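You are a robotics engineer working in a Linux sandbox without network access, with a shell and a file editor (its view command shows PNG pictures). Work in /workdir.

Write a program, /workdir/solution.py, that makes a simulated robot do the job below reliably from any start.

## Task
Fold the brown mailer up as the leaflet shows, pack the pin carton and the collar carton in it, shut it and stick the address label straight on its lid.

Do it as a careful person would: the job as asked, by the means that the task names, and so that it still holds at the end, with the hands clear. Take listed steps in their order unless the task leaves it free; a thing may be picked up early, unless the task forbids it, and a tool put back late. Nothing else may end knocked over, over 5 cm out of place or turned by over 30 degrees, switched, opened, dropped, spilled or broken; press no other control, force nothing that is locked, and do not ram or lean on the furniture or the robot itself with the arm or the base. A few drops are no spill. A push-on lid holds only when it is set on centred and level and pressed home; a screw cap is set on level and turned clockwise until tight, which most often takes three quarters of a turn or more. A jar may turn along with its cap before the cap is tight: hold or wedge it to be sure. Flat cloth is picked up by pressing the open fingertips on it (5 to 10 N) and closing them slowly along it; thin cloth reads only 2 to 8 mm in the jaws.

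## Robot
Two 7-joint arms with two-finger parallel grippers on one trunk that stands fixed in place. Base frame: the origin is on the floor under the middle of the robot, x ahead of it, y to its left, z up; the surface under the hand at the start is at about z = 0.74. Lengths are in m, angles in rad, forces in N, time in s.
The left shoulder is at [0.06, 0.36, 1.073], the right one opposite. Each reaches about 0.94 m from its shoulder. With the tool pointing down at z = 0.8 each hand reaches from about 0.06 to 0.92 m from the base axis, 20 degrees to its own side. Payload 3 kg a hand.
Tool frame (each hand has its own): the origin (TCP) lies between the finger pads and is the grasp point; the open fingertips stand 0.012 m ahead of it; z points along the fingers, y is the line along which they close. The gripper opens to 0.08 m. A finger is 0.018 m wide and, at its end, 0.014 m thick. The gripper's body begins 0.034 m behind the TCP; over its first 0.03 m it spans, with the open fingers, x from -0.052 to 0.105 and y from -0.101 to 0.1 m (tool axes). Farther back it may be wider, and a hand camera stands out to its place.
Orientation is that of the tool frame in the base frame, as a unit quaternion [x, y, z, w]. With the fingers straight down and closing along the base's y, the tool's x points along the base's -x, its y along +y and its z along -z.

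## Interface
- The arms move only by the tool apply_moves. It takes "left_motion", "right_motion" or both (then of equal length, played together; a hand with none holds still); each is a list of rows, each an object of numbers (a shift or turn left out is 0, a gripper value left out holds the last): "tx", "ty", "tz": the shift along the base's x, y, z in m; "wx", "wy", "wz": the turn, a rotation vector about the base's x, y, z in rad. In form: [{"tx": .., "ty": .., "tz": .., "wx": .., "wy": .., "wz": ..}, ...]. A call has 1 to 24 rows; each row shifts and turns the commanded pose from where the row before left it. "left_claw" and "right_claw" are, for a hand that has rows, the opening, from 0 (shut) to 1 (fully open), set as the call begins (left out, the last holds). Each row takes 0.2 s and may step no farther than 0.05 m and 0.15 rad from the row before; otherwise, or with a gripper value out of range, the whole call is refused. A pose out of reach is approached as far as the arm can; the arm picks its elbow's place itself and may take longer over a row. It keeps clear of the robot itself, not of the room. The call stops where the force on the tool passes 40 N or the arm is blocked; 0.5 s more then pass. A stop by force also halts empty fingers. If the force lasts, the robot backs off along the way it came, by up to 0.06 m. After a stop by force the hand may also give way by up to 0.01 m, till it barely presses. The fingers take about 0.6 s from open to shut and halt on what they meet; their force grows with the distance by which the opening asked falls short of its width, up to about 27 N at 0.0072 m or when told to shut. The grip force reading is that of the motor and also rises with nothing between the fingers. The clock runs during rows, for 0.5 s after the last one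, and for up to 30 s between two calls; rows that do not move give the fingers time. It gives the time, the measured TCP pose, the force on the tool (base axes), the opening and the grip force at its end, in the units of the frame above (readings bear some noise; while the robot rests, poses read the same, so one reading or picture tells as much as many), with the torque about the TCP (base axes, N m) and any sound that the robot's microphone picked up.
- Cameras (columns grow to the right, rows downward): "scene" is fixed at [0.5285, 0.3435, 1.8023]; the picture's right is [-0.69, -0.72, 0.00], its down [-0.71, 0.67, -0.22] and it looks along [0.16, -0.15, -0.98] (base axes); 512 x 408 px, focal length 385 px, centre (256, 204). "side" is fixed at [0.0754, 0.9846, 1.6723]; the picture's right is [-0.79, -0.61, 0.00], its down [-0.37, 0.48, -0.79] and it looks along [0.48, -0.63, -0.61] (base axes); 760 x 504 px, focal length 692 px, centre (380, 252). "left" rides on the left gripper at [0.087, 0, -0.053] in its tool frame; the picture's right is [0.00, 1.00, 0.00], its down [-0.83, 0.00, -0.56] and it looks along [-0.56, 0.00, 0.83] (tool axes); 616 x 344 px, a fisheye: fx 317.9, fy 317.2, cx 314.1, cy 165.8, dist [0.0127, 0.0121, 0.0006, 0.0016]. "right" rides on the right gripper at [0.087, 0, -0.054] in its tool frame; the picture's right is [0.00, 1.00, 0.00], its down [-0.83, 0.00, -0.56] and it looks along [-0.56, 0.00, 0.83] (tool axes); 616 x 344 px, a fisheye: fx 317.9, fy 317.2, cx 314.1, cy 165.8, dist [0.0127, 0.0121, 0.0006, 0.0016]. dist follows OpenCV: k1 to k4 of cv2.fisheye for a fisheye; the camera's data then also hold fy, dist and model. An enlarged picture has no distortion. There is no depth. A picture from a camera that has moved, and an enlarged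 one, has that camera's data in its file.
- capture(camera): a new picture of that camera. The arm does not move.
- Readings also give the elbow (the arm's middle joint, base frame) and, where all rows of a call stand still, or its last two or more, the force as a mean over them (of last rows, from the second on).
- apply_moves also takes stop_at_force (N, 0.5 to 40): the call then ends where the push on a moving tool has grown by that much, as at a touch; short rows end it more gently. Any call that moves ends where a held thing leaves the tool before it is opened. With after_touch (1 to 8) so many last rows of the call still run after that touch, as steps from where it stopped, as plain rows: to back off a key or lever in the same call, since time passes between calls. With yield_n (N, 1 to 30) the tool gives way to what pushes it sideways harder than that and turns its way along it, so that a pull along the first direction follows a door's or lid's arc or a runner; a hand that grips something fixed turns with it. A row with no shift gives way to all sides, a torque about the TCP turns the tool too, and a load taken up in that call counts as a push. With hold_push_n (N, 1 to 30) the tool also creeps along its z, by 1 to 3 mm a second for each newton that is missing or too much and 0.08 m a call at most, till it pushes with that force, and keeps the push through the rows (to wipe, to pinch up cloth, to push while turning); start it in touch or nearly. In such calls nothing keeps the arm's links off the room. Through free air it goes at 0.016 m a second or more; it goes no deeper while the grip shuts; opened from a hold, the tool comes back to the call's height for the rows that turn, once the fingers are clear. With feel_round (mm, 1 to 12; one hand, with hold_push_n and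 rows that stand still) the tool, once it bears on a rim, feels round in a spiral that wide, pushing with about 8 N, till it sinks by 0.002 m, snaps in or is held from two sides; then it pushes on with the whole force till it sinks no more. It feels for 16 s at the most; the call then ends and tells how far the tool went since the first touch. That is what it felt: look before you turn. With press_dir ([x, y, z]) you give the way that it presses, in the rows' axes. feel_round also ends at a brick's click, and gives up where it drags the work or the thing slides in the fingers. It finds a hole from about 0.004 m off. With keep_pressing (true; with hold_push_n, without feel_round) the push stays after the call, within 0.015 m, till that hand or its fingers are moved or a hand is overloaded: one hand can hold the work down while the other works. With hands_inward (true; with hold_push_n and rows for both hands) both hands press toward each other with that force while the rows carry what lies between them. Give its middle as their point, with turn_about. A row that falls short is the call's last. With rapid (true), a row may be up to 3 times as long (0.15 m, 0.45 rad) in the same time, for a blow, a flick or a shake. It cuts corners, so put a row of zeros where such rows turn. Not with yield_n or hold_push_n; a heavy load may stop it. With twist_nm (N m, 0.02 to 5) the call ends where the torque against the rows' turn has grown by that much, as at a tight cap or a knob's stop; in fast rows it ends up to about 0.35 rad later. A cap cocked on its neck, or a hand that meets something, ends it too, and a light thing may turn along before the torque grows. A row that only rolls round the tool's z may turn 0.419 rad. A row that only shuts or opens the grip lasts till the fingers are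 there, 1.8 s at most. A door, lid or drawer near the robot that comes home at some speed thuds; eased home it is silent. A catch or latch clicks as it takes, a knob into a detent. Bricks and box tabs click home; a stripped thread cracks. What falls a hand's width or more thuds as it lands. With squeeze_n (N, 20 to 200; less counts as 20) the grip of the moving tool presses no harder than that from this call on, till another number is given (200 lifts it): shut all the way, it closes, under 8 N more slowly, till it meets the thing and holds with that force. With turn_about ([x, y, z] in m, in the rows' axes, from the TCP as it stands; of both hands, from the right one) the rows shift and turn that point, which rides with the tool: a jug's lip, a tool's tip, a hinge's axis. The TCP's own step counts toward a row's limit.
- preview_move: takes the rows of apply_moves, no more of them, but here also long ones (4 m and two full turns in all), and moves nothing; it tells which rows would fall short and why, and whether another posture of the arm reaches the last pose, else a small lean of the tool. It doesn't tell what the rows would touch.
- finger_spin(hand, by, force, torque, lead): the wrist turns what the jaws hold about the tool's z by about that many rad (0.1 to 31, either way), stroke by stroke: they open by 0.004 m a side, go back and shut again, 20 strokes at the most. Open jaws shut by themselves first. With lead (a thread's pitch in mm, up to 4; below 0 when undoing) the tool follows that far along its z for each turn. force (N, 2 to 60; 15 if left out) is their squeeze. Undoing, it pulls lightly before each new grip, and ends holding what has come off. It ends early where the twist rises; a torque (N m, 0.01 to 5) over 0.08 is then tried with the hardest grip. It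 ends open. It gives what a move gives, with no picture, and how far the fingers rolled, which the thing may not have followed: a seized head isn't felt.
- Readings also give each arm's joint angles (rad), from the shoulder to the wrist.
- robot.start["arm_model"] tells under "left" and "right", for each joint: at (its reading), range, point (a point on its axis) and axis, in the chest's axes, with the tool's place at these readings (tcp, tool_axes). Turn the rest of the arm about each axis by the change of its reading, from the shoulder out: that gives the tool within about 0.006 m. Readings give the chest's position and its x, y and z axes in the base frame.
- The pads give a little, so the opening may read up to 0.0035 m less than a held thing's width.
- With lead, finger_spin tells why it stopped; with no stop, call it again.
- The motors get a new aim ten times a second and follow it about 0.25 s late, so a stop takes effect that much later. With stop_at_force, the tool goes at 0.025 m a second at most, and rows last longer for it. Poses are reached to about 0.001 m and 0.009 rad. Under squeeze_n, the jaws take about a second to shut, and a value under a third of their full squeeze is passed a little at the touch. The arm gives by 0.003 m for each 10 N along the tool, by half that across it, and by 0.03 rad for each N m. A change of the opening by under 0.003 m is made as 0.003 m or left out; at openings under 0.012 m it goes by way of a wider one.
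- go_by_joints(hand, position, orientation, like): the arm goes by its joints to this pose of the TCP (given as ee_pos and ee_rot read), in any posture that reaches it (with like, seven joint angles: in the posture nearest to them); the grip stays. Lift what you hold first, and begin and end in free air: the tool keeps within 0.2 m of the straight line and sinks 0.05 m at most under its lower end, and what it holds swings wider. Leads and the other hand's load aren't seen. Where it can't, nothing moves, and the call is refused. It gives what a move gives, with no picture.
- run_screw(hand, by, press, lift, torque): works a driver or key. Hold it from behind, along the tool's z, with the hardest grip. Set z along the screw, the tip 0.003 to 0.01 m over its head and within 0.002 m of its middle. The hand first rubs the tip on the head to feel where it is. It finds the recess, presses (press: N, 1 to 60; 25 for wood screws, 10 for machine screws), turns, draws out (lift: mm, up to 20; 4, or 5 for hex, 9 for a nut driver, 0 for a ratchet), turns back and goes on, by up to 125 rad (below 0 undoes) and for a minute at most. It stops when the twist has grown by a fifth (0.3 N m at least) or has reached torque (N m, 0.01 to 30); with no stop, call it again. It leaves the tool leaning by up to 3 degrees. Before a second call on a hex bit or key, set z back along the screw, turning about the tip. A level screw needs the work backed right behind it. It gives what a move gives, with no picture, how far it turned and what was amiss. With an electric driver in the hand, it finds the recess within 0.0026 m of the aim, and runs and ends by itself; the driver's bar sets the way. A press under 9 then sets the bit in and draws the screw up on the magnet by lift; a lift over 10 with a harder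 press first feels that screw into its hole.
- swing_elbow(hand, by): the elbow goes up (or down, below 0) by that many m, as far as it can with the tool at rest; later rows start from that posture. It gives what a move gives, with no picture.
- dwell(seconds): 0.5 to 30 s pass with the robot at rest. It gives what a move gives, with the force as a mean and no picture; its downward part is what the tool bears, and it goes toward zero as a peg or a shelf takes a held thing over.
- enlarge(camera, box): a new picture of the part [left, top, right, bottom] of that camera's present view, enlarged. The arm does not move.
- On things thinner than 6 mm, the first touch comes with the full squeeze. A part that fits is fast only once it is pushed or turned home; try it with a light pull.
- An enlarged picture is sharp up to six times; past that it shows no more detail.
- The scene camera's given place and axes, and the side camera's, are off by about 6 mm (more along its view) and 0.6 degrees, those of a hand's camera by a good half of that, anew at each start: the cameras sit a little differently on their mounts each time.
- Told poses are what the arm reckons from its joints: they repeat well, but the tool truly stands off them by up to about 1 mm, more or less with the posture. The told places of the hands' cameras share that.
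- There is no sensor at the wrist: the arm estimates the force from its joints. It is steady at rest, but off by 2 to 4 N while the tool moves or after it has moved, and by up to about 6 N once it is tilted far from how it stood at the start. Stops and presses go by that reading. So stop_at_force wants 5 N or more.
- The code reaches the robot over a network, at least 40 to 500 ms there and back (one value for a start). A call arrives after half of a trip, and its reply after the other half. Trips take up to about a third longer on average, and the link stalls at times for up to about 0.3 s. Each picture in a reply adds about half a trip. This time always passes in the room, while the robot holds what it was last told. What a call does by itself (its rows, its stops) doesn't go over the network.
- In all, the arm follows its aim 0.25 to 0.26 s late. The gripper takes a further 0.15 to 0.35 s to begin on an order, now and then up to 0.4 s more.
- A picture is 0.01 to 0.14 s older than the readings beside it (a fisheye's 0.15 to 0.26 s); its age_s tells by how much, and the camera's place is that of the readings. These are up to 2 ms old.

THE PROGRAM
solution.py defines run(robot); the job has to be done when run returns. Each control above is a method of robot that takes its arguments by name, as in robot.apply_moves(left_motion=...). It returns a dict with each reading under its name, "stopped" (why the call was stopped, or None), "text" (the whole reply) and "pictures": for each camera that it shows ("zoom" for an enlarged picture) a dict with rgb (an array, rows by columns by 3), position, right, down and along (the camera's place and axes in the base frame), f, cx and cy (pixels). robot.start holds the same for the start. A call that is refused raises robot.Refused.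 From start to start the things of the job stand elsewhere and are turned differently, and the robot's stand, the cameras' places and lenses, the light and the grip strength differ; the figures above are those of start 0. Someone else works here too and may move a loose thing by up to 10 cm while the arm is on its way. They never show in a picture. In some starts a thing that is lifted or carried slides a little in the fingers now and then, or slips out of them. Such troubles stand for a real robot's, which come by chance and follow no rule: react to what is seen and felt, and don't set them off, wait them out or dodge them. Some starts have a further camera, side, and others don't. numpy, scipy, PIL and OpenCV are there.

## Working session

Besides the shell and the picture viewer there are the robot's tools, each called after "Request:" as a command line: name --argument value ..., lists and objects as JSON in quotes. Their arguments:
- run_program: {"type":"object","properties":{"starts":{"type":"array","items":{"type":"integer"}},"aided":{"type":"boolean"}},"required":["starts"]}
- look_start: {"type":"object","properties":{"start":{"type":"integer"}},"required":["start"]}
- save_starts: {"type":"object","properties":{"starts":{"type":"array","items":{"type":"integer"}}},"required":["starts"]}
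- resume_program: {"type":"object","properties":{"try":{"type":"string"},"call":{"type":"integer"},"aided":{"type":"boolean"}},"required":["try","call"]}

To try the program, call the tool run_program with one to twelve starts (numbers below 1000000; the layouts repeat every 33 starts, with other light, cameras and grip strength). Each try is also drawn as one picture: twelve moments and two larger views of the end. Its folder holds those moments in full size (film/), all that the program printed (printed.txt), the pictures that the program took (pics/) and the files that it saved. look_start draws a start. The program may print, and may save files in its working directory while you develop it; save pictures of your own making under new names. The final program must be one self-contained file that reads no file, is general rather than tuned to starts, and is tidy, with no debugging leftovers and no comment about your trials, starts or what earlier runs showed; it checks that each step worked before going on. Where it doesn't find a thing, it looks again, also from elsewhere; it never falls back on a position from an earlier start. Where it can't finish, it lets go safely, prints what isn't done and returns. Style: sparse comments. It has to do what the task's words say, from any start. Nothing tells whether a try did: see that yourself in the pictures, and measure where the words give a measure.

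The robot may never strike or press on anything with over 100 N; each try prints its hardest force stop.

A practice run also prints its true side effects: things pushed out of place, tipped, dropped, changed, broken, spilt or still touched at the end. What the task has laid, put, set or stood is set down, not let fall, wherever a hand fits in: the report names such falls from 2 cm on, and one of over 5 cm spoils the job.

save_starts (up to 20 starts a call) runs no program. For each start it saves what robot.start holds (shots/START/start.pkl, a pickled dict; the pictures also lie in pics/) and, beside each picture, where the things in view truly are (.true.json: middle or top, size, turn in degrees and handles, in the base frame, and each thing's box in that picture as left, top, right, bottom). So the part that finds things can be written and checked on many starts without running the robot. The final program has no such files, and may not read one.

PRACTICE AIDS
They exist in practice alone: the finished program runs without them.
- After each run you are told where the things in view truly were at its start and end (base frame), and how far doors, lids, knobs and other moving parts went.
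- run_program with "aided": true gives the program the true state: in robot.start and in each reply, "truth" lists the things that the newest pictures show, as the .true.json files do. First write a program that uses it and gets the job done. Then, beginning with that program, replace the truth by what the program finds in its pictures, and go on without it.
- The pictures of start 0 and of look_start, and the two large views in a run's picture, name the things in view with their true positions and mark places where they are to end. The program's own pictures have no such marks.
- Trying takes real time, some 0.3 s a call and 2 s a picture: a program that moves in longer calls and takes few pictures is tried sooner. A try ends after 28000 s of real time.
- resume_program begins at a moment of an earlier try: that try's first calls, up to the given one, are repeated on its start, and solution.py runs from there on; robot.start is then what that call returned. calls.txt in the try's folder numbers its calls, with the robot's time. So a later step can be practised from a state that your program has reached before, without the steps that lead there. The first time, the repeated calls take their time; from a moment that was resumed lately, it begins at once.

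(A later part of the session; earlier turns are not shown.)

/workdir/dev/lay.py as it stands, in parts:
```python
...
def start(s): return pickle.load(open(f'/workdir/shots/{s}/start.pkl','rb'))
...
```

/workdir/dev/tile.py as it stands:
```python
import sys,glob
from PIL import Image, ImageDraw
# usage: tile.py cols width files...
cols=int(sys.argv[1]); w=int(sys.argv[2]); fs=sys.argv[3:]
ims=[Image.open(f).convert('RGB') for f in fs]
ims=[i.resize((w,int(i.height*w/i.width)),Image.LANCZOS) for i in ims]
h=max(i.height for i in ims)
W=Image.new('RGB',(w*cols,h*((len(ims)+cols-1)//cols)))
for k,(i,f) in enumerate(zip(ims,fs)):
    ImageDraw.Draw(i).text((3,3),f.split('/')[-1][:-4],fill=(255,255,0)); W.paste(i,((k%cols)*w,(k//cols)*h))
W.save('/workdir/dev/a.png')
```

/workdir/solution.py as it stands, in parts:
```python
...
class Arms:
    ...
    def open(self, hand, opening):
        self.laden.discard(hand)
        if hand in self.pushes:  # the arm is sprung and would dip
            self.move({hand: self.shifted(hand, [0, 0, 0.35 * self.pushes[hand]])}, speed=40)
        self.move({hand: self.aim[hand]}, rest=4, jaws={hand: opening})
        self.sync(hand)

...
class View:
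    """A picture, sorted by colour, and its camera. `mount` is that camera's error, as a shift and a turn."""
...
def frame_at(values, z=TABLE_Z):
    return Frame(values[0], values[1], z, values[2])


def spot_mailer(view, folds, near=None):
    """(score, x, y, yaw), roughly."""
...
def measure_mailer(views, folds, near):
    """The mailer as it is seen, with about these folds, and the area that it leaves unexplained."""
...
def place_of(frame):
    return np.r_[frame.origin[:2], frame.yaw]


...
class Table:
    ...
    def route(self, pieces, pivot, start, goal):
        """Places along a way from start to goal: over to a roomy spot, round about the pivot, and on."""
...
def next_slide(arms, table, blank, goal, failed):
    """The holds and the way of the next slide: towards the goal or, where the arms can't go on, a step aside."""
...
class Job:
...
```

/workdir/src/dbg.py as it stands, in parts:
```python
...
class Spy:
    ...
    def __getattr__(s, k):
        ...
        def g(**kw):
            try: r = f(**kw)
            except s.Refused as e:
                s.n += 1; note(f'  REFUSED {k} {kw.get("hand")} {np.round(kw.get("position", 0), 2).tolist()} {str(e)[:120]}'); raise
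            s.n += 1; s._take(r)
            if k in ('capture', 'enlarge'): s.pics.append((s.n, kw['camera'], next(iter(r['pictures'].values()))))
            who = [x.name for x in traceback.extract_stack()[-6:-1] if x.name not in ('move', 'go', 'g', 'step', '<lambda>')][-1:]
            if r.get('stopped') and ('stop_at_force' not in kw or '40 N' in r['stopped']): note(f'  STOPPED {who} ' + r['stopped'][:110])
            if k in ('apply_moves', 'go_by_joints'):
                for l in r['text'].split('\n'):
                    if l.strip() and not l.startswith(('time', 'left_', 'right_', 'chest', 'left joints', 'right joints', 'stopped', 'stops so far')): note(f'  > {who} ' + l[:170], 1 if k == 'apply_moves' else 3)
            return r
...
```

View /workdir/runs/083_start179/film.png

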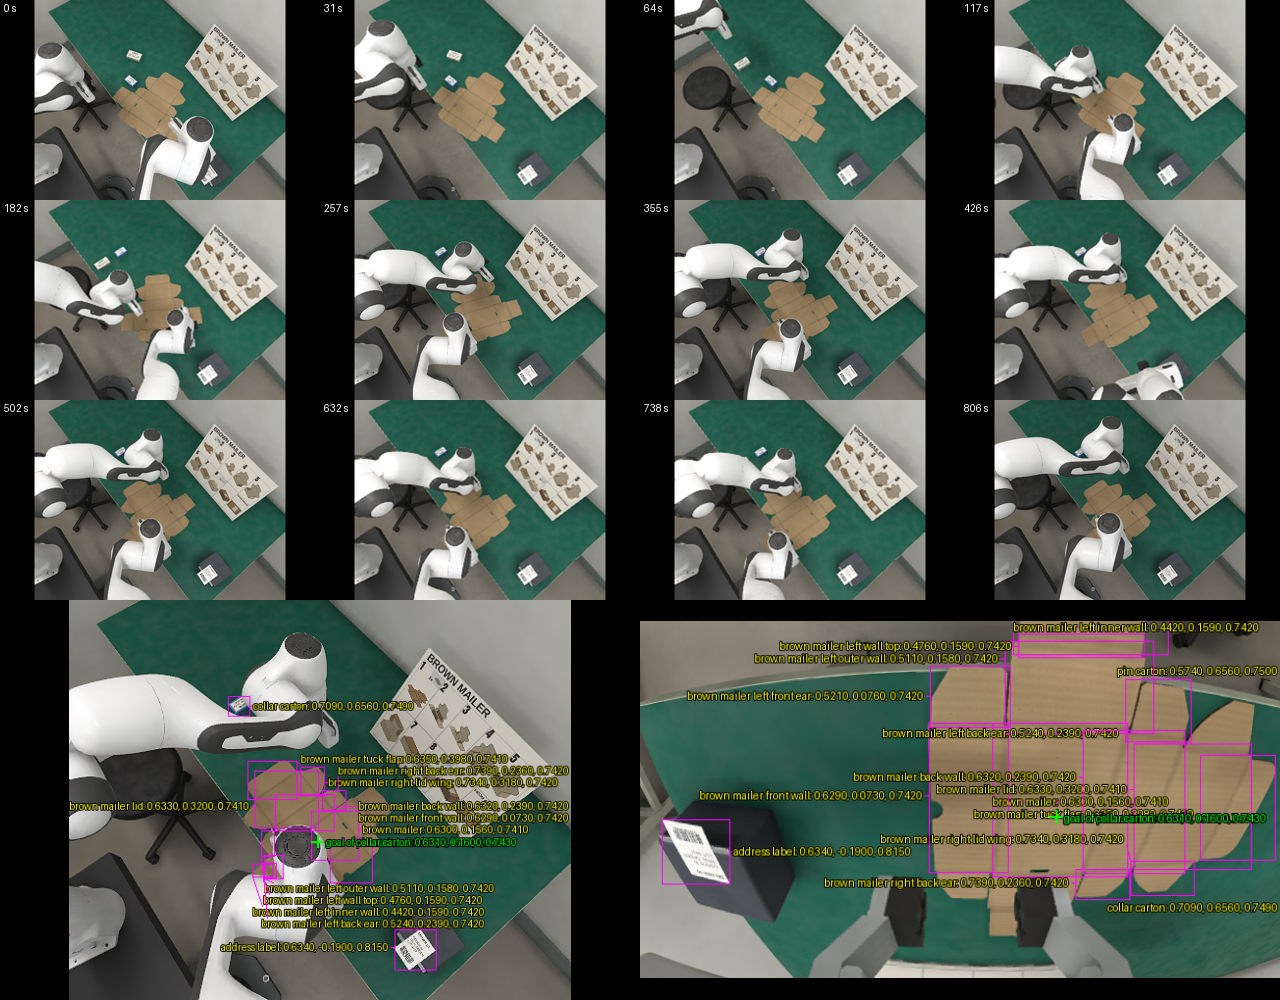

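```bash
cd /workdir && sed -n 752,940p solution.py; ls runs/083_start179/pics | grep png | tr '\n' ' ' | cut -c1-2200
```

```text
def rectangle(x0, x1, y0, y1):
    return np.array([(x0, y0, 0), (x1, y0, 0), (x1, y1, 0), (x0, y1, 0)], float)


def rim(pieces, step=15):
    """Points along the outlines of these pieces, seen from above."""
    points = []
    for piece in pieces:
        hull = cv2.convexHull(piece[:, :2].astype(np.float32))[:, 0]
        for a, b in zip(hull, np.roll(hull, -1, 0)):
            points += list(np.linspace(a, b, 2 + int(np.linalg.norm(b - a) / step))[:-1])
    return np.array(points) @ [1, 1j]


def placed(points, places):
    """Points (as complex numbers) of a frame at each of these (x, y, yaw)."""
    places = np.asarray(places, float)
    return (places[..., :2] @ [1, 1j])[..., None] + np.exp(1j * np.radians(places[..., 2:])) * points


def place_of(frame):
    return np.r_[frame.origin[:2], frame.yaw]


FLAT_BLANK = mailer_pieces(WORLD, {})
HAND_RIM = rim([rectangle(-36, 36, -104, 104), rectangle(-58, 108, -30, 30)])

# What the mailer and the hands take up while the long walls are raised, and after that.
FIRST_ROOM = rim(FLAT_BLANK + [rectangle(-105, 105, -255, 0)])
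SECOND_ROOM = rim([rectangle(-285, 285, -165, 140), rectangle(-316, 316, -80, 65), rectangle(-360, 360, -78, -42)])


class Table:
    """The table's front edge, and how far each spot is from the things that have to stay where they are."""

    def __init__(self, views, loose, fixed):
        green = np.max([view.mapped(view.green) for view in views], 0) > 0.5
        parts, sizes = cv2.connectedComponentsWithStats(grown(green, -2).astype(np.uint8))[1:3]
        top = grown(parts == 1 + sizes[1:, cv2.CC_STAT_AREA].argmax(), 2)
        self.edge = np.percentile(MAP[top.argmax(0), 0, 0][top.any(0)], 25)
        taken = ~top & ~grown(on_map(loose), 5) & (MAP[..., 0] > self.edge + 20)
        taken = (grown(grown(taken, -4), 4) | on_map(fixed)).astype(np.uint8)
        self.room = MAP_STEP * (cv2.distanceTransform(1 - taken, cv2.DIST_L2, 5)
                                - cv2.distanceTransform(taken, cv2.DIST_L2, 5))

    def clearance(self, points, places):
        spots = placed(points, places)
        return self.room[cells(np.stack([spots.real, spots.imag], -1))].min(-1)

    def work_place(self, room, yaw, xs, y):
        """The frame, as near as may be to the first of xs and to y, at which this much room is free."""
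        places = np.array([(x, side, yaw) for x in xs for side in np.arange(-60, 330, 10)])
        cost = (np.hypot(places[:, 0] - xs[0], places[:, 1] - y)
                + np.maximum(20 - self.clearance(room, places), 0) ** 2)
        return frame_at(places[cost.argmin()])

    def free_spot(self, beyond, others):
        """A place for a carton, to the left of this y and clear of the other cartons."""
        places = np.array([(x, y, 180) for x in self.edge + np.arange(75, 320, 15)
                           for y in beyond + np.arange(0, 150, 25)])
        near = np.min([np.linalg.norm(places[:, :2] - other.origin[:2], axis=1) for other in others], 0)
        cost = (np.hypot(places[:, 0] - 480, 2 * (places[:, 1] - beyond)) + np.maximum(130 - near, 0) ** 2
                + np.maximum(20 - self.clearance(rim([rectangle(-50, 50, -60, 60)]), places), 0) ** 2)
        return frame_at(places[cost.argmin()])

    def route(self, pieces, pivot, start, goal):
        """Places along a way from start to goal: over to a roomy spot, round about the pivot, and on."""
        def line(a, b):
            length = np.linalg.norm((np.subtract(b, a)) * [1, 1, 3])
            return np.linspace(a, b, 2 + int(length / 12))[1:]

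        points, first, last = rim(pieces) - 1j * pivot, start.point([0, pivot, 0])[:2], goal.point([0, pivot, 0])[:2]
        spots = [first, last] + [(x, y) for x in self.edge + np.arange(130, 300, 20) for y in range(-100, 400, 25)]
        turn = wrap(goal.yaw - start.yaw)
        ways = [np.vstack([[(*first, start.yaw)], line((*first, start.yaw), (*spot, start.yaw)),
                           line((*spot, start.yaw), (*spot, yaw)), line((*spot, yaw), (*last, yaw))])
                for spot in spots if spot[0] > self.edge + 75
                for yaw in {start.yaw + turn, start.yaw + turn - 360 * np.sign(turn) * (abs(turn) > 120)}]
        way = min(ways, key=lambda w: len(w) + (np.maximum(20 - self.clearance(points, w), 0) ** 2).sum() / 40)
        origins = placed(np.array([-1j * pivot]), way)[:, 0]
        return np.c_[origins.real, origins.imag, way[:, 2]]


SIDE_HAND = {1: "right", -1: "left"}
CAGE_REACH = 785
GRIP_AHEAD = 12
EDGE_PUSH, EDGE_STIFFNESS = 14.5, 2.4  # N, N/mm

# Inner corners of the blank: x, y and the way out of them. Two opposite ones hold it on all sides.
NOOK_PAIRS = [((s * 133, 53.5, s, 1), (-s * 133, -53.5, -s, -1)) for s in (1, -1)] + [
    ((s * 72.7, 209, s, 1), (-s * 133, -53.5, -s, -1)) for s in (1, -1)]


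def in_nook(nook, place, camera, gap):
    """Where the shut fingers stand in a nook of the blank."""
    x, y, out_x, out_y = nook
    along, across = abs(cos(camera - place[2])), abs(sin(camera - place[2]))
    return frame_at(place).point([x + out_x * (9 * along + 14 * across + gap),
                                  y + out_y * (9 * across + 14 * along + gap), 0])


def off_line(points, a, b):
    """How far each point is from the stretch between a and b."""
    t = np.clip(((points - a) * (b - a)).sum(1) / ((b - a) ** 2).sum(1), 0, 1)
    return np.linalg.norm(points - a - t[:, None] * (b - a), axis=1)


def best_cage(arms, table, way, failed):
    """(merit, each hand's nook, bearing and lean, the part of the way) for the hold that takes the blank farthest."""
    def merit(spare):
        spare = np.minimum.accumulate(spare)
        count = int((spare > 0).sum())
        return count + min(spare[count - 1], 50) / 10 * min(count / 12, 1), count

    def hold(shoulder, nook):
        options, inward = [], way[:, 2] + math.degrees(math.atan2(-nook[3], -nook[2]))
        for camera, lean in itertools.product(range(90, 271, 30), (0, 20)):
            tips = np.array([in_nook(nook, place, camera, 4)[:2] for place in way])
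            wrists = tips + 3.2 * lean * np.array([cos(camera), sin(camera)])
            spare = np.minimum(CAGE_REACH - np.linalg.norm(wrists - shoulder, axis=1),
                               table.clearance(HAND_RIM + lean, np.c_[tips, np.full(len(tips), camera)]))
            if lean:  # only over the card, which would else ride up the fingers
                spare *= abs(wrap(camera - inward)) < 65
            value = merit(spare)[0] - abs(camera - 180) / 50 - lean / 13
            options.append((value, (nook, camera, lean), tips, wrists, spare))
        return max(options, key=lambda option: option[0])[1:]

    best, shoulders = (0, None, way[:1]), [1000 * arms.chains[hand].points[0][:2] for hand in HANDS]
    for nooks in NOOK_PAIRS + [pair[::-1] for pair in NOOK_PAIRS]:
        holds, tips, (left, right), spares = zip(*map(hold, shoulders, nooks))
        apart = np.minimum(off_line(left, shoulders[1], right), off_line(right, shoulders[0], left)) - 185
        value, count = merit(np.min([*spares, apart, (left - right)[:, 1] / 4], 0))
        overhang = table.edge + 10 - min(tip[0, 0] for tip in tips)
        value = (value - min(count / 3, 4) * (overhang > 0)) / 4 ** failed.count(nooks)
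        if count > 1 and overhang < 70 and value > best[0]:
            best = value, dict(zip(HANDS, holds)), way[:count]
    return best


def next_slide(arms, table, blank, goal, failed):
    """The holds and the way of the next slide: towards the goal or, where the arms can't go on, a step aside."""
    def onward(start):
        way = table.route(FLAT_BLANK, 42, start, goal)
        merit, holds, part = best_cage(arms, table, way, failed)
        return merit + 20 * (len(part) == len(way)), holds, part

    options = [onward(blank)]
    if options[0][0] < 5:
        for bearing in range(0, 360, 45):
            way = place_of(blank) + np.outer(np.arange(0, 80, 12), [cos(bearing), sin(bearing), 0])
            _, holds, part = best_cage(arms, table, way, failed)
            end = frame_at(part[-1])
            if holds and table.clearance(rim(FLAT_BLANK), part[-1]) > 0 and end.point([0, 42, 0])[0] > table.edge + 75:
                options.append((onward(end)[0] - 3, holds, part))
    _, holds, way = max(options, key=lambda option: option[0])
    if holds is None:
        raise Failed("the hands find no hold on the blank")
    return holds, way


def slide_blank(arms, holds, way, edge, unmoved):
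    def pose(hand, place, gap, z):
        nook, camera, lean = holds[hand]
        x, y, _ = in_nook(nook, place, camera, gap)
        return WORLD.pose([x + 9 * cos(camera), y + 9 * sin(camera), z], hand_rot(camera, lean), TIP_BEHIND)

    for hand in HANDS:
        arms.ready(hand, [pose(hand, way[0], 6, TABLE_Z + 80)] + [pose(hand, p, 2, TABLE_Z) for p in way[::4]])
        arms.go(hand, pose(hand, way[0], 6, TABLE_Z + 80), jaws=0, rest=1)
    unmoved()
    level = {}
    for hand in sorted(HANDS, key=lambda hand: -arms.at(hand)[0]):
        if not arms.move({hand: pose(hand, way[0], 6, TABLE_Z + 8)}, speed=25, rest=1, stop_at_force=12):
            raise Mishap(f"the {hand} hand met something")
        if level and arms.at(hand)[0] < edge + 10:
            level[hand] = level[OTHER[hand]] + 0.2
        else:
            arms.touch_down(hand, 14, TABLE_Z)
            level[hand] = arms.at(hand, TIP_BEHIND)[2] + 1.3
        arms.go(hand, pose(hand, way[0], 6, level[hand]))
    unmoved()
    arms.move({hand: pose(hand, way[0], 1.5, level[hand]) for hand in HANDS}, speed=20)
    if arms.move({hand: [pose(hand, place, 1.5, level[hand]) for place in way] for hand in HANDS},
                 speed=25, stop_at_force=10):
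        arms.move({hand: pose(hand, way[-1], 5, level[hand] + 1) for hand in HANDS}, speed=20)
    arms.move({hand: arms.shifted(hand, [0, 0, 100]) for hand in HANDS}, speed=100)


000_left.png 000_right.png 000_scene.png 000_side.png 001_scene.png 007_scene.png 008_scene.png 013_zoom.png 014_left.png 015_right.png 020_zoom.png 021_left.png 023_right.png 028_left.png 029_right.png 030_scene.png 031_scene.png 032_scene.png 033_scene.png 037_left.png 051_scene.png 052_scene.png 056_left.png 070_scene.png 075_zoom.png 076_left.png 077_right.png 084_zoom.png 093_zoom.png 102_scene.png 109_zoom.png 110_left.png 111_right.png 117_zoom.png 126_zoom.png 131_scene.png 137_scene.png 141_zoom.png 142_left.png 143_right.png 149_zoom.png 156_zoom.png 161_scene.png 168_zoom.png 169_left.png 170_right.png 175_zoom.png 182_zoom.png 187_scene.png 193_zoom.png 194_left.png 195_right.png 201_zoom.png 208_zoom.png 213_scene.png 219_zoom.png 220_left.png 221_right.png 227_zoom.png 234_zoom.png 239_scene.png 245_zoom.png 246_left.png 247_right.png 253_zoom.png 259_zoom.png 265_scene.png 271_zoom.png 272_left.png 273_right.png 279_zoom.png 285_zoom.png 290_scene.png 296_zoom.png 297_left.png 298_right.png 304_zoom.png 310_zoom.png 315_scene.png 321_zoom.png 322_left.png 323_right.png 328_zoom.png 335_zoom.png 340_scene.png 346_zoom.png 347_left.png 348_right.png 353_zoom.png 360_zoom.png 365_scene.png 371_zoom.png 372_left.png 373_right.png 378_zoom.png 385_zoom.png 390_scene.png 396_zoom.png 397_left.png 398_right.png 403_zoom.png 410_zoom.png 414_scene.png 420_zoom.png 421_left.png 422_right.png 427_zoom.png 434_zoom.png 439_scene.png 
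```

```bash
cd /workdir && sed -n '255,305p' runs/083_start179/calls.txt | tr '\n' ';' | sed 's/apply_moves/am/g; s/go_by_joints/gj/g'; P=runs/083_start179/pics; python3 dev/tile.py 4 400 $P/168_zoom.png $P/193_zoom.png $P/219_zoom.png $P/245_zoom.png $P/259_zoom.png $P/271_zoom.png $P/285_zoom.png $P/296_zoom.png $P/321_zoom.png $P/346_zoom.png $P/371_zoom.png $P/396_zoom.png; cat src/dbg.py | head -70
```

```text
255 511.5 s am;256 514.7 s gj;257 515.9 s dwell;258 516.2 s enlarge;259 516.5 s capture;260 516.9 s capture;261 522.2 s gj;262 524.4 s am;263 527.8 s gj;264 530.0 s am;265 530.2 s enlarge;266 534.3 s am;267 537.0 s am;268 537.9 s am;269 541.9 s am;270 542.8 s am;271 543.0 s enlarge;272 544.3 s am;273 548.0 s am;274 549.2 s am;275 550.9 s am;276 551.2 s capture;277 555.0 s am;278 558.2 s gj;279 560.2 s am;280 563.4 s gj;281 564.8 s dwell;282 565.0 s enlarge;283 565.3 s capture;284 565.7 s capture;285 570.8 s gj;286 573.0 s am;287 576.4 s gj;288 578.5 s am;289 578.8 s enlarge;290 582.9 s am;291 585.4 s am;292 586.3 s am;293 590.2 s am;294 591.2 s am;295 591.5 s enlarge;296 592.8 s am;297 596.5 s am;298 597.6 s am;299 599.4 s am;300 599.6 s capture;301 603.5 s am;302 606.8 s gj;303 608.7 s am;304 611.9 s gj;305 613.2 s dwell;

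# ---- dev only
from PIL import Image
import pickle, time, traceback
TRUTH = {}
Frame.local = lambda self, p: self.rot.inv().apply(np.asarray(p, float) - self.origin)
VERB = 1
SPY = []
np.set_printoptions(precision=1, suppress=True, linewidth=200)
class Spy:
    def __init__(s, robot):
        s._r = robot; s.start = robot.start; s.Refused = robot.Refused; s.n = 0; s.t = 0; s.pics = []; s._take(robot.start)
    def _take(s, r):
        s.t = r.get('time', s.t)
        for t in r.get('truth', []): TRUTH[t['name'].replace('brown mailer ', '')] = dict(t, n=s.n)
    def __getattr__(s, k):
        f = getattr(s._r, k)
        def g(**kw):
            try: r = f(**kw)
            except s.Refused as e:
                s.n += 1; note(f'  REFUSED {k} {kw.get("hand")} {np.round(kw.get("position", 0), 2).tolist()} {str(e)[:120]}'); raise
            s.n += 1; s._take(r)
            if k in ('capture', 'enlarge'): s.pics.append((s.n, kw['camera'], next(iter(r['pictures'].values()))))
            who = [x.name for x in traceback.extract_stack()[-6:-1] if x.name not in ('move', 'go', 'g', 'step', '<lambda>')][-1:]
            if r.get('stopped') and ('stop_at_force' not in kw or '40 N' in r['stopped']): note(f'  STOPPED {who} ' + r['stopped'][:110])
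            if k in ('apply_moves', 'go_by_joints'):
                for l in r['text'].split('\n'):
                    if l.strip() and not l.startswith(('time', 'left_', 'right_', 'chest', 'left joints', 'right joints', 'stopped', 'stops so far')): note(f'  > {who} ' + l[:170], 1 if k == 'apply_moves' else 3)
            return r
        return g
def dbg_wrap(robot):
    SPY.append(Spy(robot)); return SPY[0]
def note(text, level=1):
    if level <= VERB: print(f'[{SPY[0].n}]', text)
def tframe(name):
    t = TRUTH[name]; return Frame(t['centre'][0] * 1000, t['centre'][1] * 1000, 740, t['yaw'])
def terr(name, F, sym=360):
    if name not in TRUTH: return place_of(F).round(0)
    T = tframe(name); return np.r_[(F.origin - T.origin)[:2], wrap((F.yaw - T.yaw) * 360 / sym) * sym / 360]
def tfolds():
    ab = lambda n: ''.join(w[0] for w in n.split()) if n != 'lid' else 'lid'
    return ' '.join(f"{ab(n)}={t['now']:.0f}" for n, t in sorted(TRUTH.items()) if 'now' in t and abs(t['now']) > 2.5)
LOOKS = []
def dbg_look(job, results):
    b = min(results, key=lambda r: r[1] + 60 * (r is not results[0]))
    LOOKS.append(dict(n=SPY[0].n, pics=SPY[0].pics[-3:], near=place_of(job.box), states=[r[2] for r in results], truth={k: dict(v) for k, v in TRUTH.items()}, mounts=job.eyes.mounts.copy(), result=(place_of(b[0]), b[0].pieces, b[2])))
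    note(f"  look t={SPY[0].t:.0f} at {place_of(b[0]).round(0)} err {terr('brown mailer', b[0])} misfit {[round(min(r[1], 99999)) for r in results]} {tfolds()}")
def dbg_survey(job):
    note(f"survey t={SPY[0].t:.0f} blank {place_of(job.box).round(0)} err {terr('brown mailer', job.box)} cartons {[terr(n, f, 180) for n, f in job.cartons.items()]} edge {job.table.edge} places {[place_of(p)[:2] for p in job.places]} room {job.table.clearance(FIRST_ROOM, place_of(job.places[0])):.0f} {job.table.clearance(SECOND_ROOM, place_of(job.places[1])):.0f}".replace('array', ''))
    cv2.imwrite('room.png', np.clip(128 + job.table.room, 0, 255).astype(np.uint8)[::-1, ::-1])
    pickle.dump(dict(table=job.table.__dict__, box=place_of(job.box), places=[place_of(p) for p in job.places], mounts=job.eyes.mounts, cartons={n: place_of(f) for n, f in job.cartons.items()}), open('survey.pkl', 'wb'))
def dbg_end(job):
    if 'address label' in TRUTH and job.box is not None:
        job.eyes.view('scene'); M = tframe('brown mailer')
        for n in ('address label',) + tuple(CARTONS):
            if n in TRUTH: t = TRUTH[n]; note(f"end {n} {M.local(np.array(t['centre']) * 1000).round(0)} yaw {wrap(t['yaw'] - M.yaw)} tilt {t['tilt']}")
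        note(tfolds())
    note(f'end t={SPY[0].t:.0f}')
    pickle.dump(LOOKS, open('looks.pkl', 'wb'))
    print('.\n' * 2 + ' ' * 3000)
def rep(A, M, tag=''):
    R = M.rot.inv(); f = lambda v: '[' + ' '.join(f'{x:.0f}' for x in v) + ']'
    hs = [f"{h[0].upper()} e{f(R.apply(A.pose(h)[0] - A.aim[h][0]))} F{f(R.apply(A.force(h)))} w{A.width(h):.0f}" for h in HANDS]
    m = TRUTH['brown mailer']; c = M.local(np.array(m['centre']) * 1000)
    note(f"{tag} {' '.join(hs)} M {f(c)} {wrap(m['yaw'] - M.yaw):.0f} t{m['tilt']} {tfolds()}")
def snap(A, cam, name):
    p = A.robot.capture(camera=cam)['pictures'][cam]; Image.fromarray(p['rgb']).save(name + '.png'); return p
CAMS = {}
def zoom(A, cam, pt, half, name):
```

View /workdir/dev/a.png

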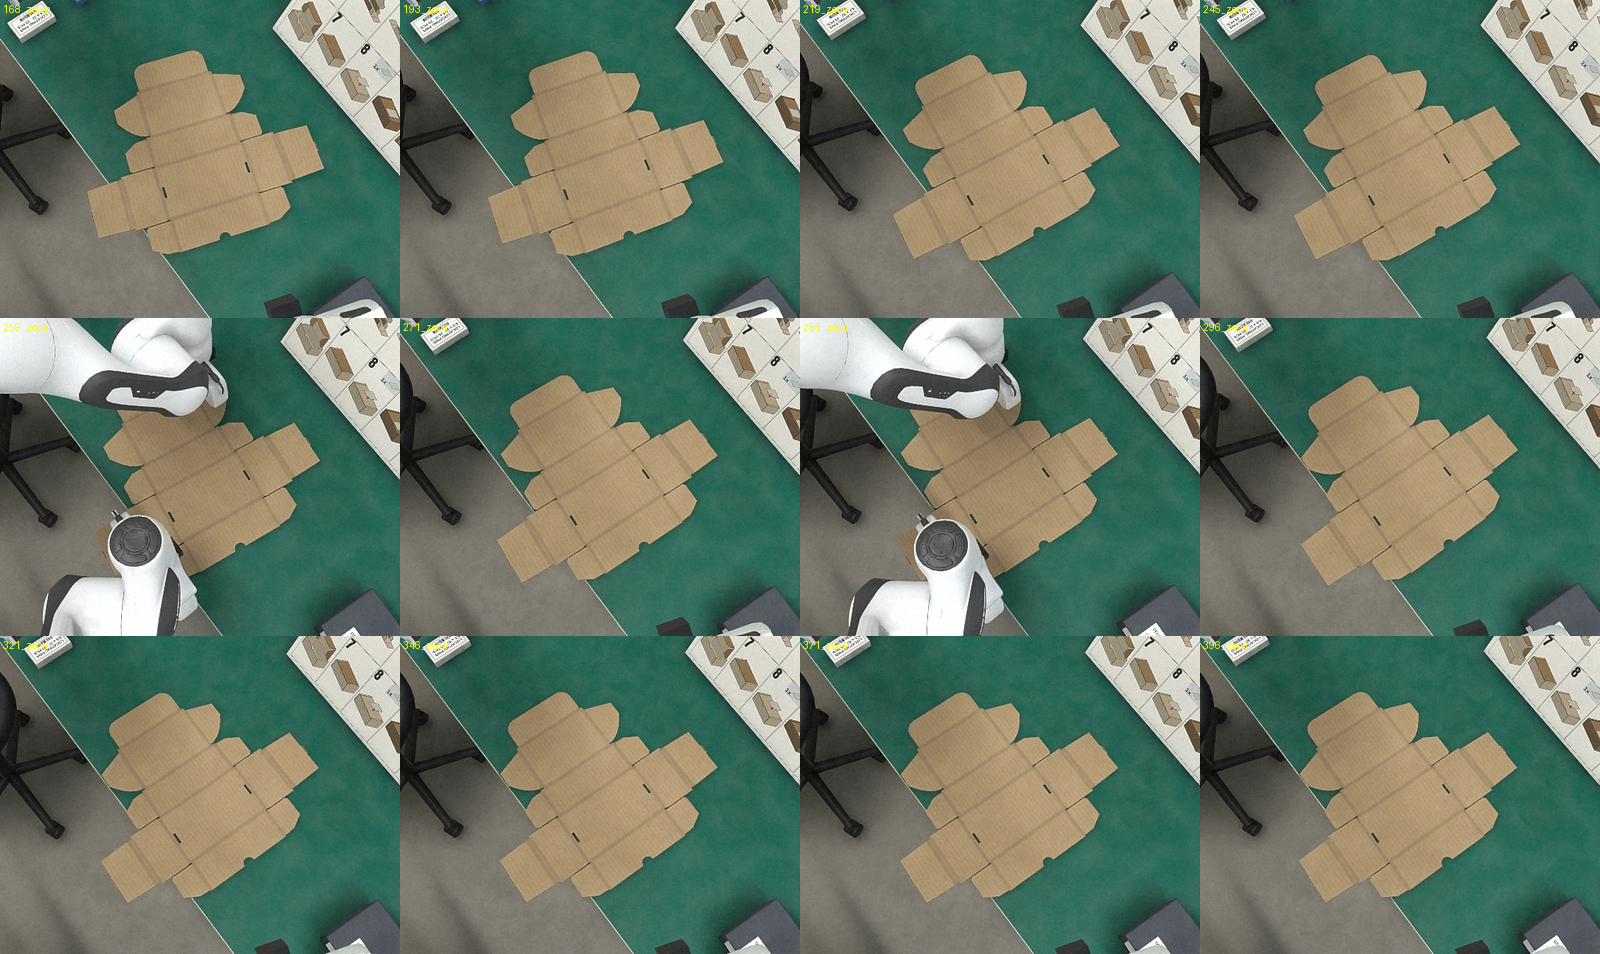

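Request:
save_starts --starts '[179]'

```text
shots/179: start.pkl, pics/000_scene.true.json, pics/000_right.true.json, pics/000_left.true.json, pics/000_side.true.json
```

```bash
cd /workdir && sed -n '306,399p' runs/083_start179/calls.txt | awk '{printf "%s %.1f %s; ", $1, $2-p, substr($4,1,2); p=$2}' | cut -c1-1300; echo; cat runs/083_start179/pics/013_zoom.json | cut -c1-500; echo; sed -n 484,511p solution.py; sed -n 722,750p solution.py; ls dev | tr '\n' ' ' | cut -c1-900
```

```text
306 613.5 en; 307 0.3 ca; 308 0.4 ca; 309 5.8 go; 310 2.1 ap; 311 3.4 go; 312 2.2 ap; 313 0.2 en; 314 4.1 ap; 315 2.7 ap; 316 0.9 ap; 317 4.0 ap; 318 0.9 ap; 319 0.3 en; 320 1.3 ap; 321 3.7 ap; 322 1.2 ap; 323 1.7 ap; 324 0.4 ca; 325 4.3 ap; 326 3.3 go; 327 1.9 ap; 328 3.2 go; 329 1.3 dw; 330 0.2 en; 331 0.4 ca; 332 0.4 ca; 333 5.4 go; 334 2.1 ap; 335 3.4 go; 336 2.1 ap; 337 0.3 en; 338 4.1 ap; 339 2.5 ap; 340 0.9 ap; 341 4.0 ap; 342 0.9 ap; 343 0.3 en; 344 1.3 ap; 345 3.7 ap; 346 1.2 ap; 347 1.7 ap; 348 0.2 ca; 349 3.8 ap; 350 3.3 go; 351 1.9 ap; 352 3.3 go; 353 1.2 dw; 354 0.3 en; 355 0.4 ca; 356 0.3 ca; 357 5.6 go; 358 2.2 ap; 359 3.4 go; 360 2.3 ap; 361 0.2 en; 362 4.1 ap; 363 2.8 ap; 364 1.0 ap; 365 3.9 ap; 366 0.9 ap; 367 0.3 en; 368 1.3 ap; 369 3.5 ap; 370 1.7 ap; 371 0.3 ca; 372 3.9 ap; 373 3.3 go; 374 1.9 ap; 375 3.3 go; 376 1.2 dw; 377 0.2 en; 378 0.4 ca; 379 0.3 ca; 380 5.1 go; 381 2.2 ap; 382 3.4 go; 383 2.2 ap; 384 0.2 en; 385 4.1 ap; 386 2.7 ap; 387 0.9 ap; 388 4.0 ap; 389 0.9 ap; 390 0.3 en; 391 1.2 ap; 392 3.8 ap; 393 1.1 ap; 394 1.7 ap; 395 0.3 ca; 396 4.3 ap; 397 2.0 ap; 398 2.3 ap; 399 2.0 ap; 

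{"position": [0.4659, -0.0628, 1.7877], "right": [0.7902, -0.6129, 0.0], "down": [-0.5726, -0.7383, -0.3565], "along": [0.2185, 0.2817, -0.9343], "f": 756.1, "cx": 285.4, "cy": 182.2, "age_s": 0.023}


    def __init__(self, picture, mount):
        self.mount = mount
        self.position = 1000 * np.array(picture["position"])
        self.axes = np.array([picture[k] for k in ("right", "down", "along")])
        self.focal = np.array([picture["f"], picture.get("fy", picture["f"])])
        self.centre = np.array([picture["cx"], picture["cy"]]) - 0.5
        self.fisheye = picture["dist"] if picture.get("model") == "fisheye" else None
        self.shape = picture["rgb"].shape[:2]
        r, g, b = cv2.split(cv2.GaussianBlur(picture["rgb"].astype(np.float32), (0, 0), 0.8))
        red, yellow = (r - g) / (r + g + b + 30), (g - b) / (r + g + b + 30)
        table = (red < -0.1) & (yellow > 0.02)
        table = table if table.any() else ~table
        yellow -= 0.8 * np.clip(np.median(yellow[table]) - 0.07, -0.03, 0.03)
        self.grey = (r + g + b) / 3
        self.green = (red < -0.06) & (yellow > 0.01)
        self.brown = (red > 0.012) & (yellow > 0.056)
        self.blue = (red < -0.04) & (yellow < -0.02)
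        self.dark = ~self.green & (g < 1.1 * np.median(g[table]))
        bright = (b > min(1.6 * np.median(b[table]), 190)) & ~self.green
        loops = cv2.findContours(bright.astype(np.uint8), cv2.RETR_EXTERNAL, cv2.CHAIN_APPROX_SIMPLE)[0]
        self.white = filled([loop[:, 0] for loop in loops], self.shape)
        ground = self.green | self.brown
        # For each kind of thing: a value that rises across its edge, its own pixels and those around it.
        self.kinds = {"card": (2 * g - r - b, self.brown, self.green),
                      "carton": (abs(r - g) + g - b, ~ground, ground),
                      "label": (-b, self.white, ~self.white)}


class Eyes:
    def __init__(self, robot):
        self.robot = robot
        self.mounts = np.zeros((len(CAMERAS), 6))
        self.scene = self.view("scene")

    def view(self, camera):
        return View(self.robot.capture(camera=camera)["pictures"][camera], self.mounts[CAMERAS.index(camera)])

    def close_up(self, point, radius):
        """The scene camera's picture, enlarged about this point."""
        height, width = self.scene.shape
        half = radius * self.scene.focal[0] / np.linalg.norm(point - self.scene.position)
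        middle = np.clip(self.scene.project(point), 20, (width - 20, height - 20))
        box = np.clip(np.r_[middle - half, middle + half], 0, (width, height) * 2)
        picture = self.robot.enlarge(camera="scene", box=box.astype(int).tolist())["pictures"]["zoom"]
        return View(picture, self.scene.mount)

    def calibrate(self, views, blank):
        """Takes the cameras' errors from their views of the flat blank, and gives its frame."""
        def shape(values):
            self.mounts[:] = values[3:].reshape(-1, 6)
            return mailer_pieces(frame_at(values), {})

        guess = np.r_[blank.origin[:2], blank.yaw, np.zeros(self.mounts.size)]
        spread = np.r_[50, 50, 20, [6, 6, 10, 0.6, 0.6, 0.6], [3, 3, 3, 0.35, 0.35, 0.35] * 2]
        values, length = fit(views, "card", shape, guess, spread, (24, 14, 8, 4, 3))
        return frame_at(values) if length > 1500 else None
a.png b.png build.sh cart.py clear.py col.py e1.py e2.py e3.py e4.py e5.py e6.py e7.py e8.py ed.py ends.py final.py final_v1.py final_v2.py final_v3.py geom.py inh.py inject.py inside.py kin.py lab.py lab2.py lab3.py lab4.py lab5.py lab6.py last.sh lay.py lg.sh lib0.py lidchk.py lint.py logs.sh maps.py mis.py mkres.py p.py p1.py p2.py p3.py p4.py reach.py reach.txt rect.py reeval.py rl.py rl2.py s3.py s4.py s5.py s6.py s7.py s8.py seat.py sheet.py sheet0.png sheet1.png sheet2.png show.sh sweep.py swing.txt t1.py table.py tile.py wing.py x.py 
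```

```bash
cd /workdir && cat > dev/offl.py <<'E'
# offline: rebuild survey + slide plans from a try's own pictures
import sys, glob, os, json, pickle, importlib.util, numpy as np
from PIL import Image
def load(path):
    spec = importlib.util.spec_from_file_location('S', path); S = importlib.util.module_from_spec(spec); spec.loader.exec_module(S); return S
def pic(f):
    d = json.load(open(f[:-4] + '.json')); d['rgb'] = np.array(Image.open(f).convert('RGB')); return d
def survey(S, run, start='/workdir/shots/179/start.pkl'):
    fs = [f for f in sorted(glob.glob(run + '/pics/*.png'), key=lambda f: int(os.path.basename(f).split('_')[0])) if not os.path.basename(f).startswith('000')]
    class R:
        Refused = Exception
        def __init__(s): s.start = pickle.load(open(start, 'rb')); s.i = 0
        def capture(s, camera): f = fs[s.i]; s.i += 1; assert camera in f, (f, camera); return {'pictures': {camera: pic(f)}}
        def enlarge(s, camera, box): f = fs[s.i]; s.i += 1; assert 'zoom' in f, f; return {'pictures': {'zoom': pic(f)}}
        def dwell(s, seconds): return s.start
    r = R(); job = S.Job(r); job.arms.ready = lambda *a, **k: None
    job.survey(); return job, fs, r
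if __name__ == '__main__':
    S = load('/workdir/solution.py'); np.set_printoptions(precision=0, suppress=True, linewidth=200)
    job, fs, r = survey(S, sys.argv[1])
    print('edge', job.table.edge, 'places', [S.place_of(p) for p in job.places], 'blank', S.place_of(job.box))
    pickle.dump(dict(table=job.table.__dict__, places=[S.place_of(p) for p in job.places]), open('/workdir/dev/t179.pkl', 'wb'))
    for i in range(r.i, len(fs) - 2):
        if 'zoom' in fs[i] and 'left' in fs[i + 1] and 'right' in fs[i + 2]:
            views = [S.View(pic(f), job.eyes.mounts[k]) for k, f in enumerate(fs[i:i + 3])]
            sc, *pl = S.spot_mailer(S.View(pic([f for f in fs[:i] if 'scene' in f][-1]), job.eyes.mounts[0]), {})
            box, mis = S.measure_mailer(views, {}, S.frame_at(pl))
            holds, way = S.next_slide(job.arms, job.table, box, job.places[0], [])
            full = job.table.route(S.FLAT_BLANK, 42, box, job.places[0])
            print(os.path.basename(fs[i])[:3], S.place_of(box), round(mis), '->', way[-1], len(way), '/', len(full), 'xmin', full[:, 0].min().round(), {h[0]: (v[0][:2], v[1], v[2]) for h, v in holds.items()})
E
grep -n "^CAMERAS" solution.py; python3 dev/offl.py runs/083_start179
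```

```text
447:CAMERAS = ("scene",) + HANDS
edge 500.0 places [array([678., 150.,   0.]), array([585., 210., -90.])] blank [603. 239. -73.]
075 [603. 240. -73.] 0 -> [649. 164. -31.] 17 / 26 xmin 603.0 {'l': ((-133, 53.5), 180, 0), 'r': ((133, -53.5), 180, 0)}
109 [643. 166. -32.] 46 -> [655. 161. -22.] 5 / 12 xmin 643.0 {'l': ((-133, 53.5), 180, 0), 'r': ((133, -53.5), 150, 20)}
141 [650. 164. -23.] 48 -> [678. 150.  -0.] 9 / 9 xmin 650.0 {'l': ((72.7, 209), 180, 20), 'r': ((-133, -53.5), 180, 0)}
168 [649. 166. -20.] 47 -> [678. 150.   0.] 9 / 9 xmin 649.0 {'l': ((72.7, 209), 180, 20), 'r': ((-133, -53.5), 180, 0)}
193 [646. 169. -17.] 40 -> [678. 150.   0.] 9 / 9 xmin 646.0 {'l': ((72.7, 209), 180, 0), 'r': ((-133, -53.5), 180, 0)}
219 [635. 168.  -9.] 41 -> [678. 150.  -0.] 8 / 8 xmin 635.0 {'l': ((72.7, 209), 180, 0), 'r': ((-133, -53.5), 180, 0)}
245 [637. 168.  -8.] 38 -> [678. 150.   0.] 8 / 8 xmin 637.0 {'l': ((72.7, 209), 180, 0), 'r': ((-133, -53.5), 180, 0)}
271 [630. 165.  -5.] 46 -> [678. 150.  -0.] 8 / 8 xmin 630.0 {'l': ((72.7, 209), 180, 0), 'r': ((-133, -53.5), 180, 0)}
296 [627. 164.  -2.] 36 -> [678. 150.   0.] 7 / 7 xmin 627.0 {'l': ((72.7, 209), 180, 0), 'r': ((-133, -53.5), 180, 0)}
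321 [626. 162.  -2.] 39 -> [678. 150.  -0.] 7 / 7 xmin 626.0 {'l': ((72.7, 209), 180, 0), 'r': ((-133, -53.5), 180, 0)}
346 [625. 160.  -2.] 40 -> [678. 150.  -0.] 7 / 7 xmin 625.0 {'l': ((72.7, 209), 180, 0), 'r': ((-133, -53.5), 180, 0)}
371 [625. 159.  -2.] 40 -> [678. 150.   0.] 7 / 7 xmin 625.0 {'l': ((72.7, 209), 180, 0), 'r': ((-133, -53.5), 180, 0)}
396 [625. 157.  -2.] 43 -> [678. 150.   0.] 7 / 7 xmin 625.0 {'l': ((72.7, 209), 180, 0), 'r': ((-133, -53.5), 180, 0)}
420 [631. 158.  -1.] 41 -> [678. 150.  -0.] 7 / 7 xmin 631.0 {'l': ((72.7, 209), 180, 0), 'r': ((-133, -53.5), 180, 0)}
```

```bash
cd /workdir && sed -n 12,32p solution.py; sed -n 372,378p solution.py; sed -n 941,950p solution.py; grep -n "def slide_blank" -A32 src/*.py | grep -n "note\|dbg"; grep -n "def bring_blank" -A18 src/f_job.py; cat dev/lg.sh
```

```text
HANDS = ("left", "right")
OTHER = {"left": "right", "right": "left"}

TABLE_Z = 740
TRAVEL_Z = 1060

# Points of the hand in the tool frame (mm).
TIP = (0, 0, 12)
TIP_AHEAD = (-9, 0, 12)  # fingertip edge on the side away from the camera
TIP_BEHIND = (9, 0, 12)


class Failed(Exception):
    """The job can't go on."""


class Mishap(Exception):
    """A step went wrong and may be tried again."""


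def slab(outline, low, high):
    return np.array([(x, y, z) for z in (low, high) for x, y in outline], float)


def block(width, depth, low, high):
    return slab(mirrored([(width / 2, -depth / 2), (width / 2, depth / 2)]), low, high)

def hold_down(arms, hand, pose_at, force, opening, unmoved):
    """Presses the blank to the table; pose_at(z) is the hand's pose at that height."""
    arms.ready(hand, [pose_at(130), pose_at(3)])
    arms.go(hand, pose_at(130), jaws=opening, rest=1)
    unmoved()
    arms.go(hand, pose_at(9), rest=1)
    arms.touch_down(hand, 12, TABLE_Z + 3)
    unmoved()
    arms.press(hand, force)

154:    def bring_blank(self):
155-        failed = []
156-        for _ in range(14):
157-            self.look()
158-            if self.is_at(self.places[0], 15, 6):
159-                return
160-            holds, way = next_slide(self.arms, self.table, self.box, self.places[0], failed)
161-            note(f"slide {holds} {way[0]} {way[-1]}")
162-            try:
163-                slide_blank(self.arms, holds, way, self.table.edge, self.unmoved)
164-            except Mishap as mishap:
165-                failed.append(tuple(nook for nook, _, _ in holds.values()))
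166-                self.back_out("slide the blank", mishap)
167-            self.box = self.find_mailer({})
168-        raise Failed("couldn't slide the blank into reach")
169-
170-    def bring_box(self, place):
171-        def step():
172-            if not self.is_at(place, 25, 8):
grep -v 'heard\|look t\|edge \|\] \(raise\|turn\|roll\|fold\|shut\) [a-z ]*$\|inside\|survey\|^\[[0-9]*\] bw=\|^\.$\|^ *$\|slide {\|slid?\|lid at\|seat_tab.*held thing\|shut_lid.*held thing\|label on lid\|\] label \[\|in hand\|glance\|again\|end \(pin\|collar\|t=\)' runs/$1/printed.txt | cut -c1-${2:-170}
```

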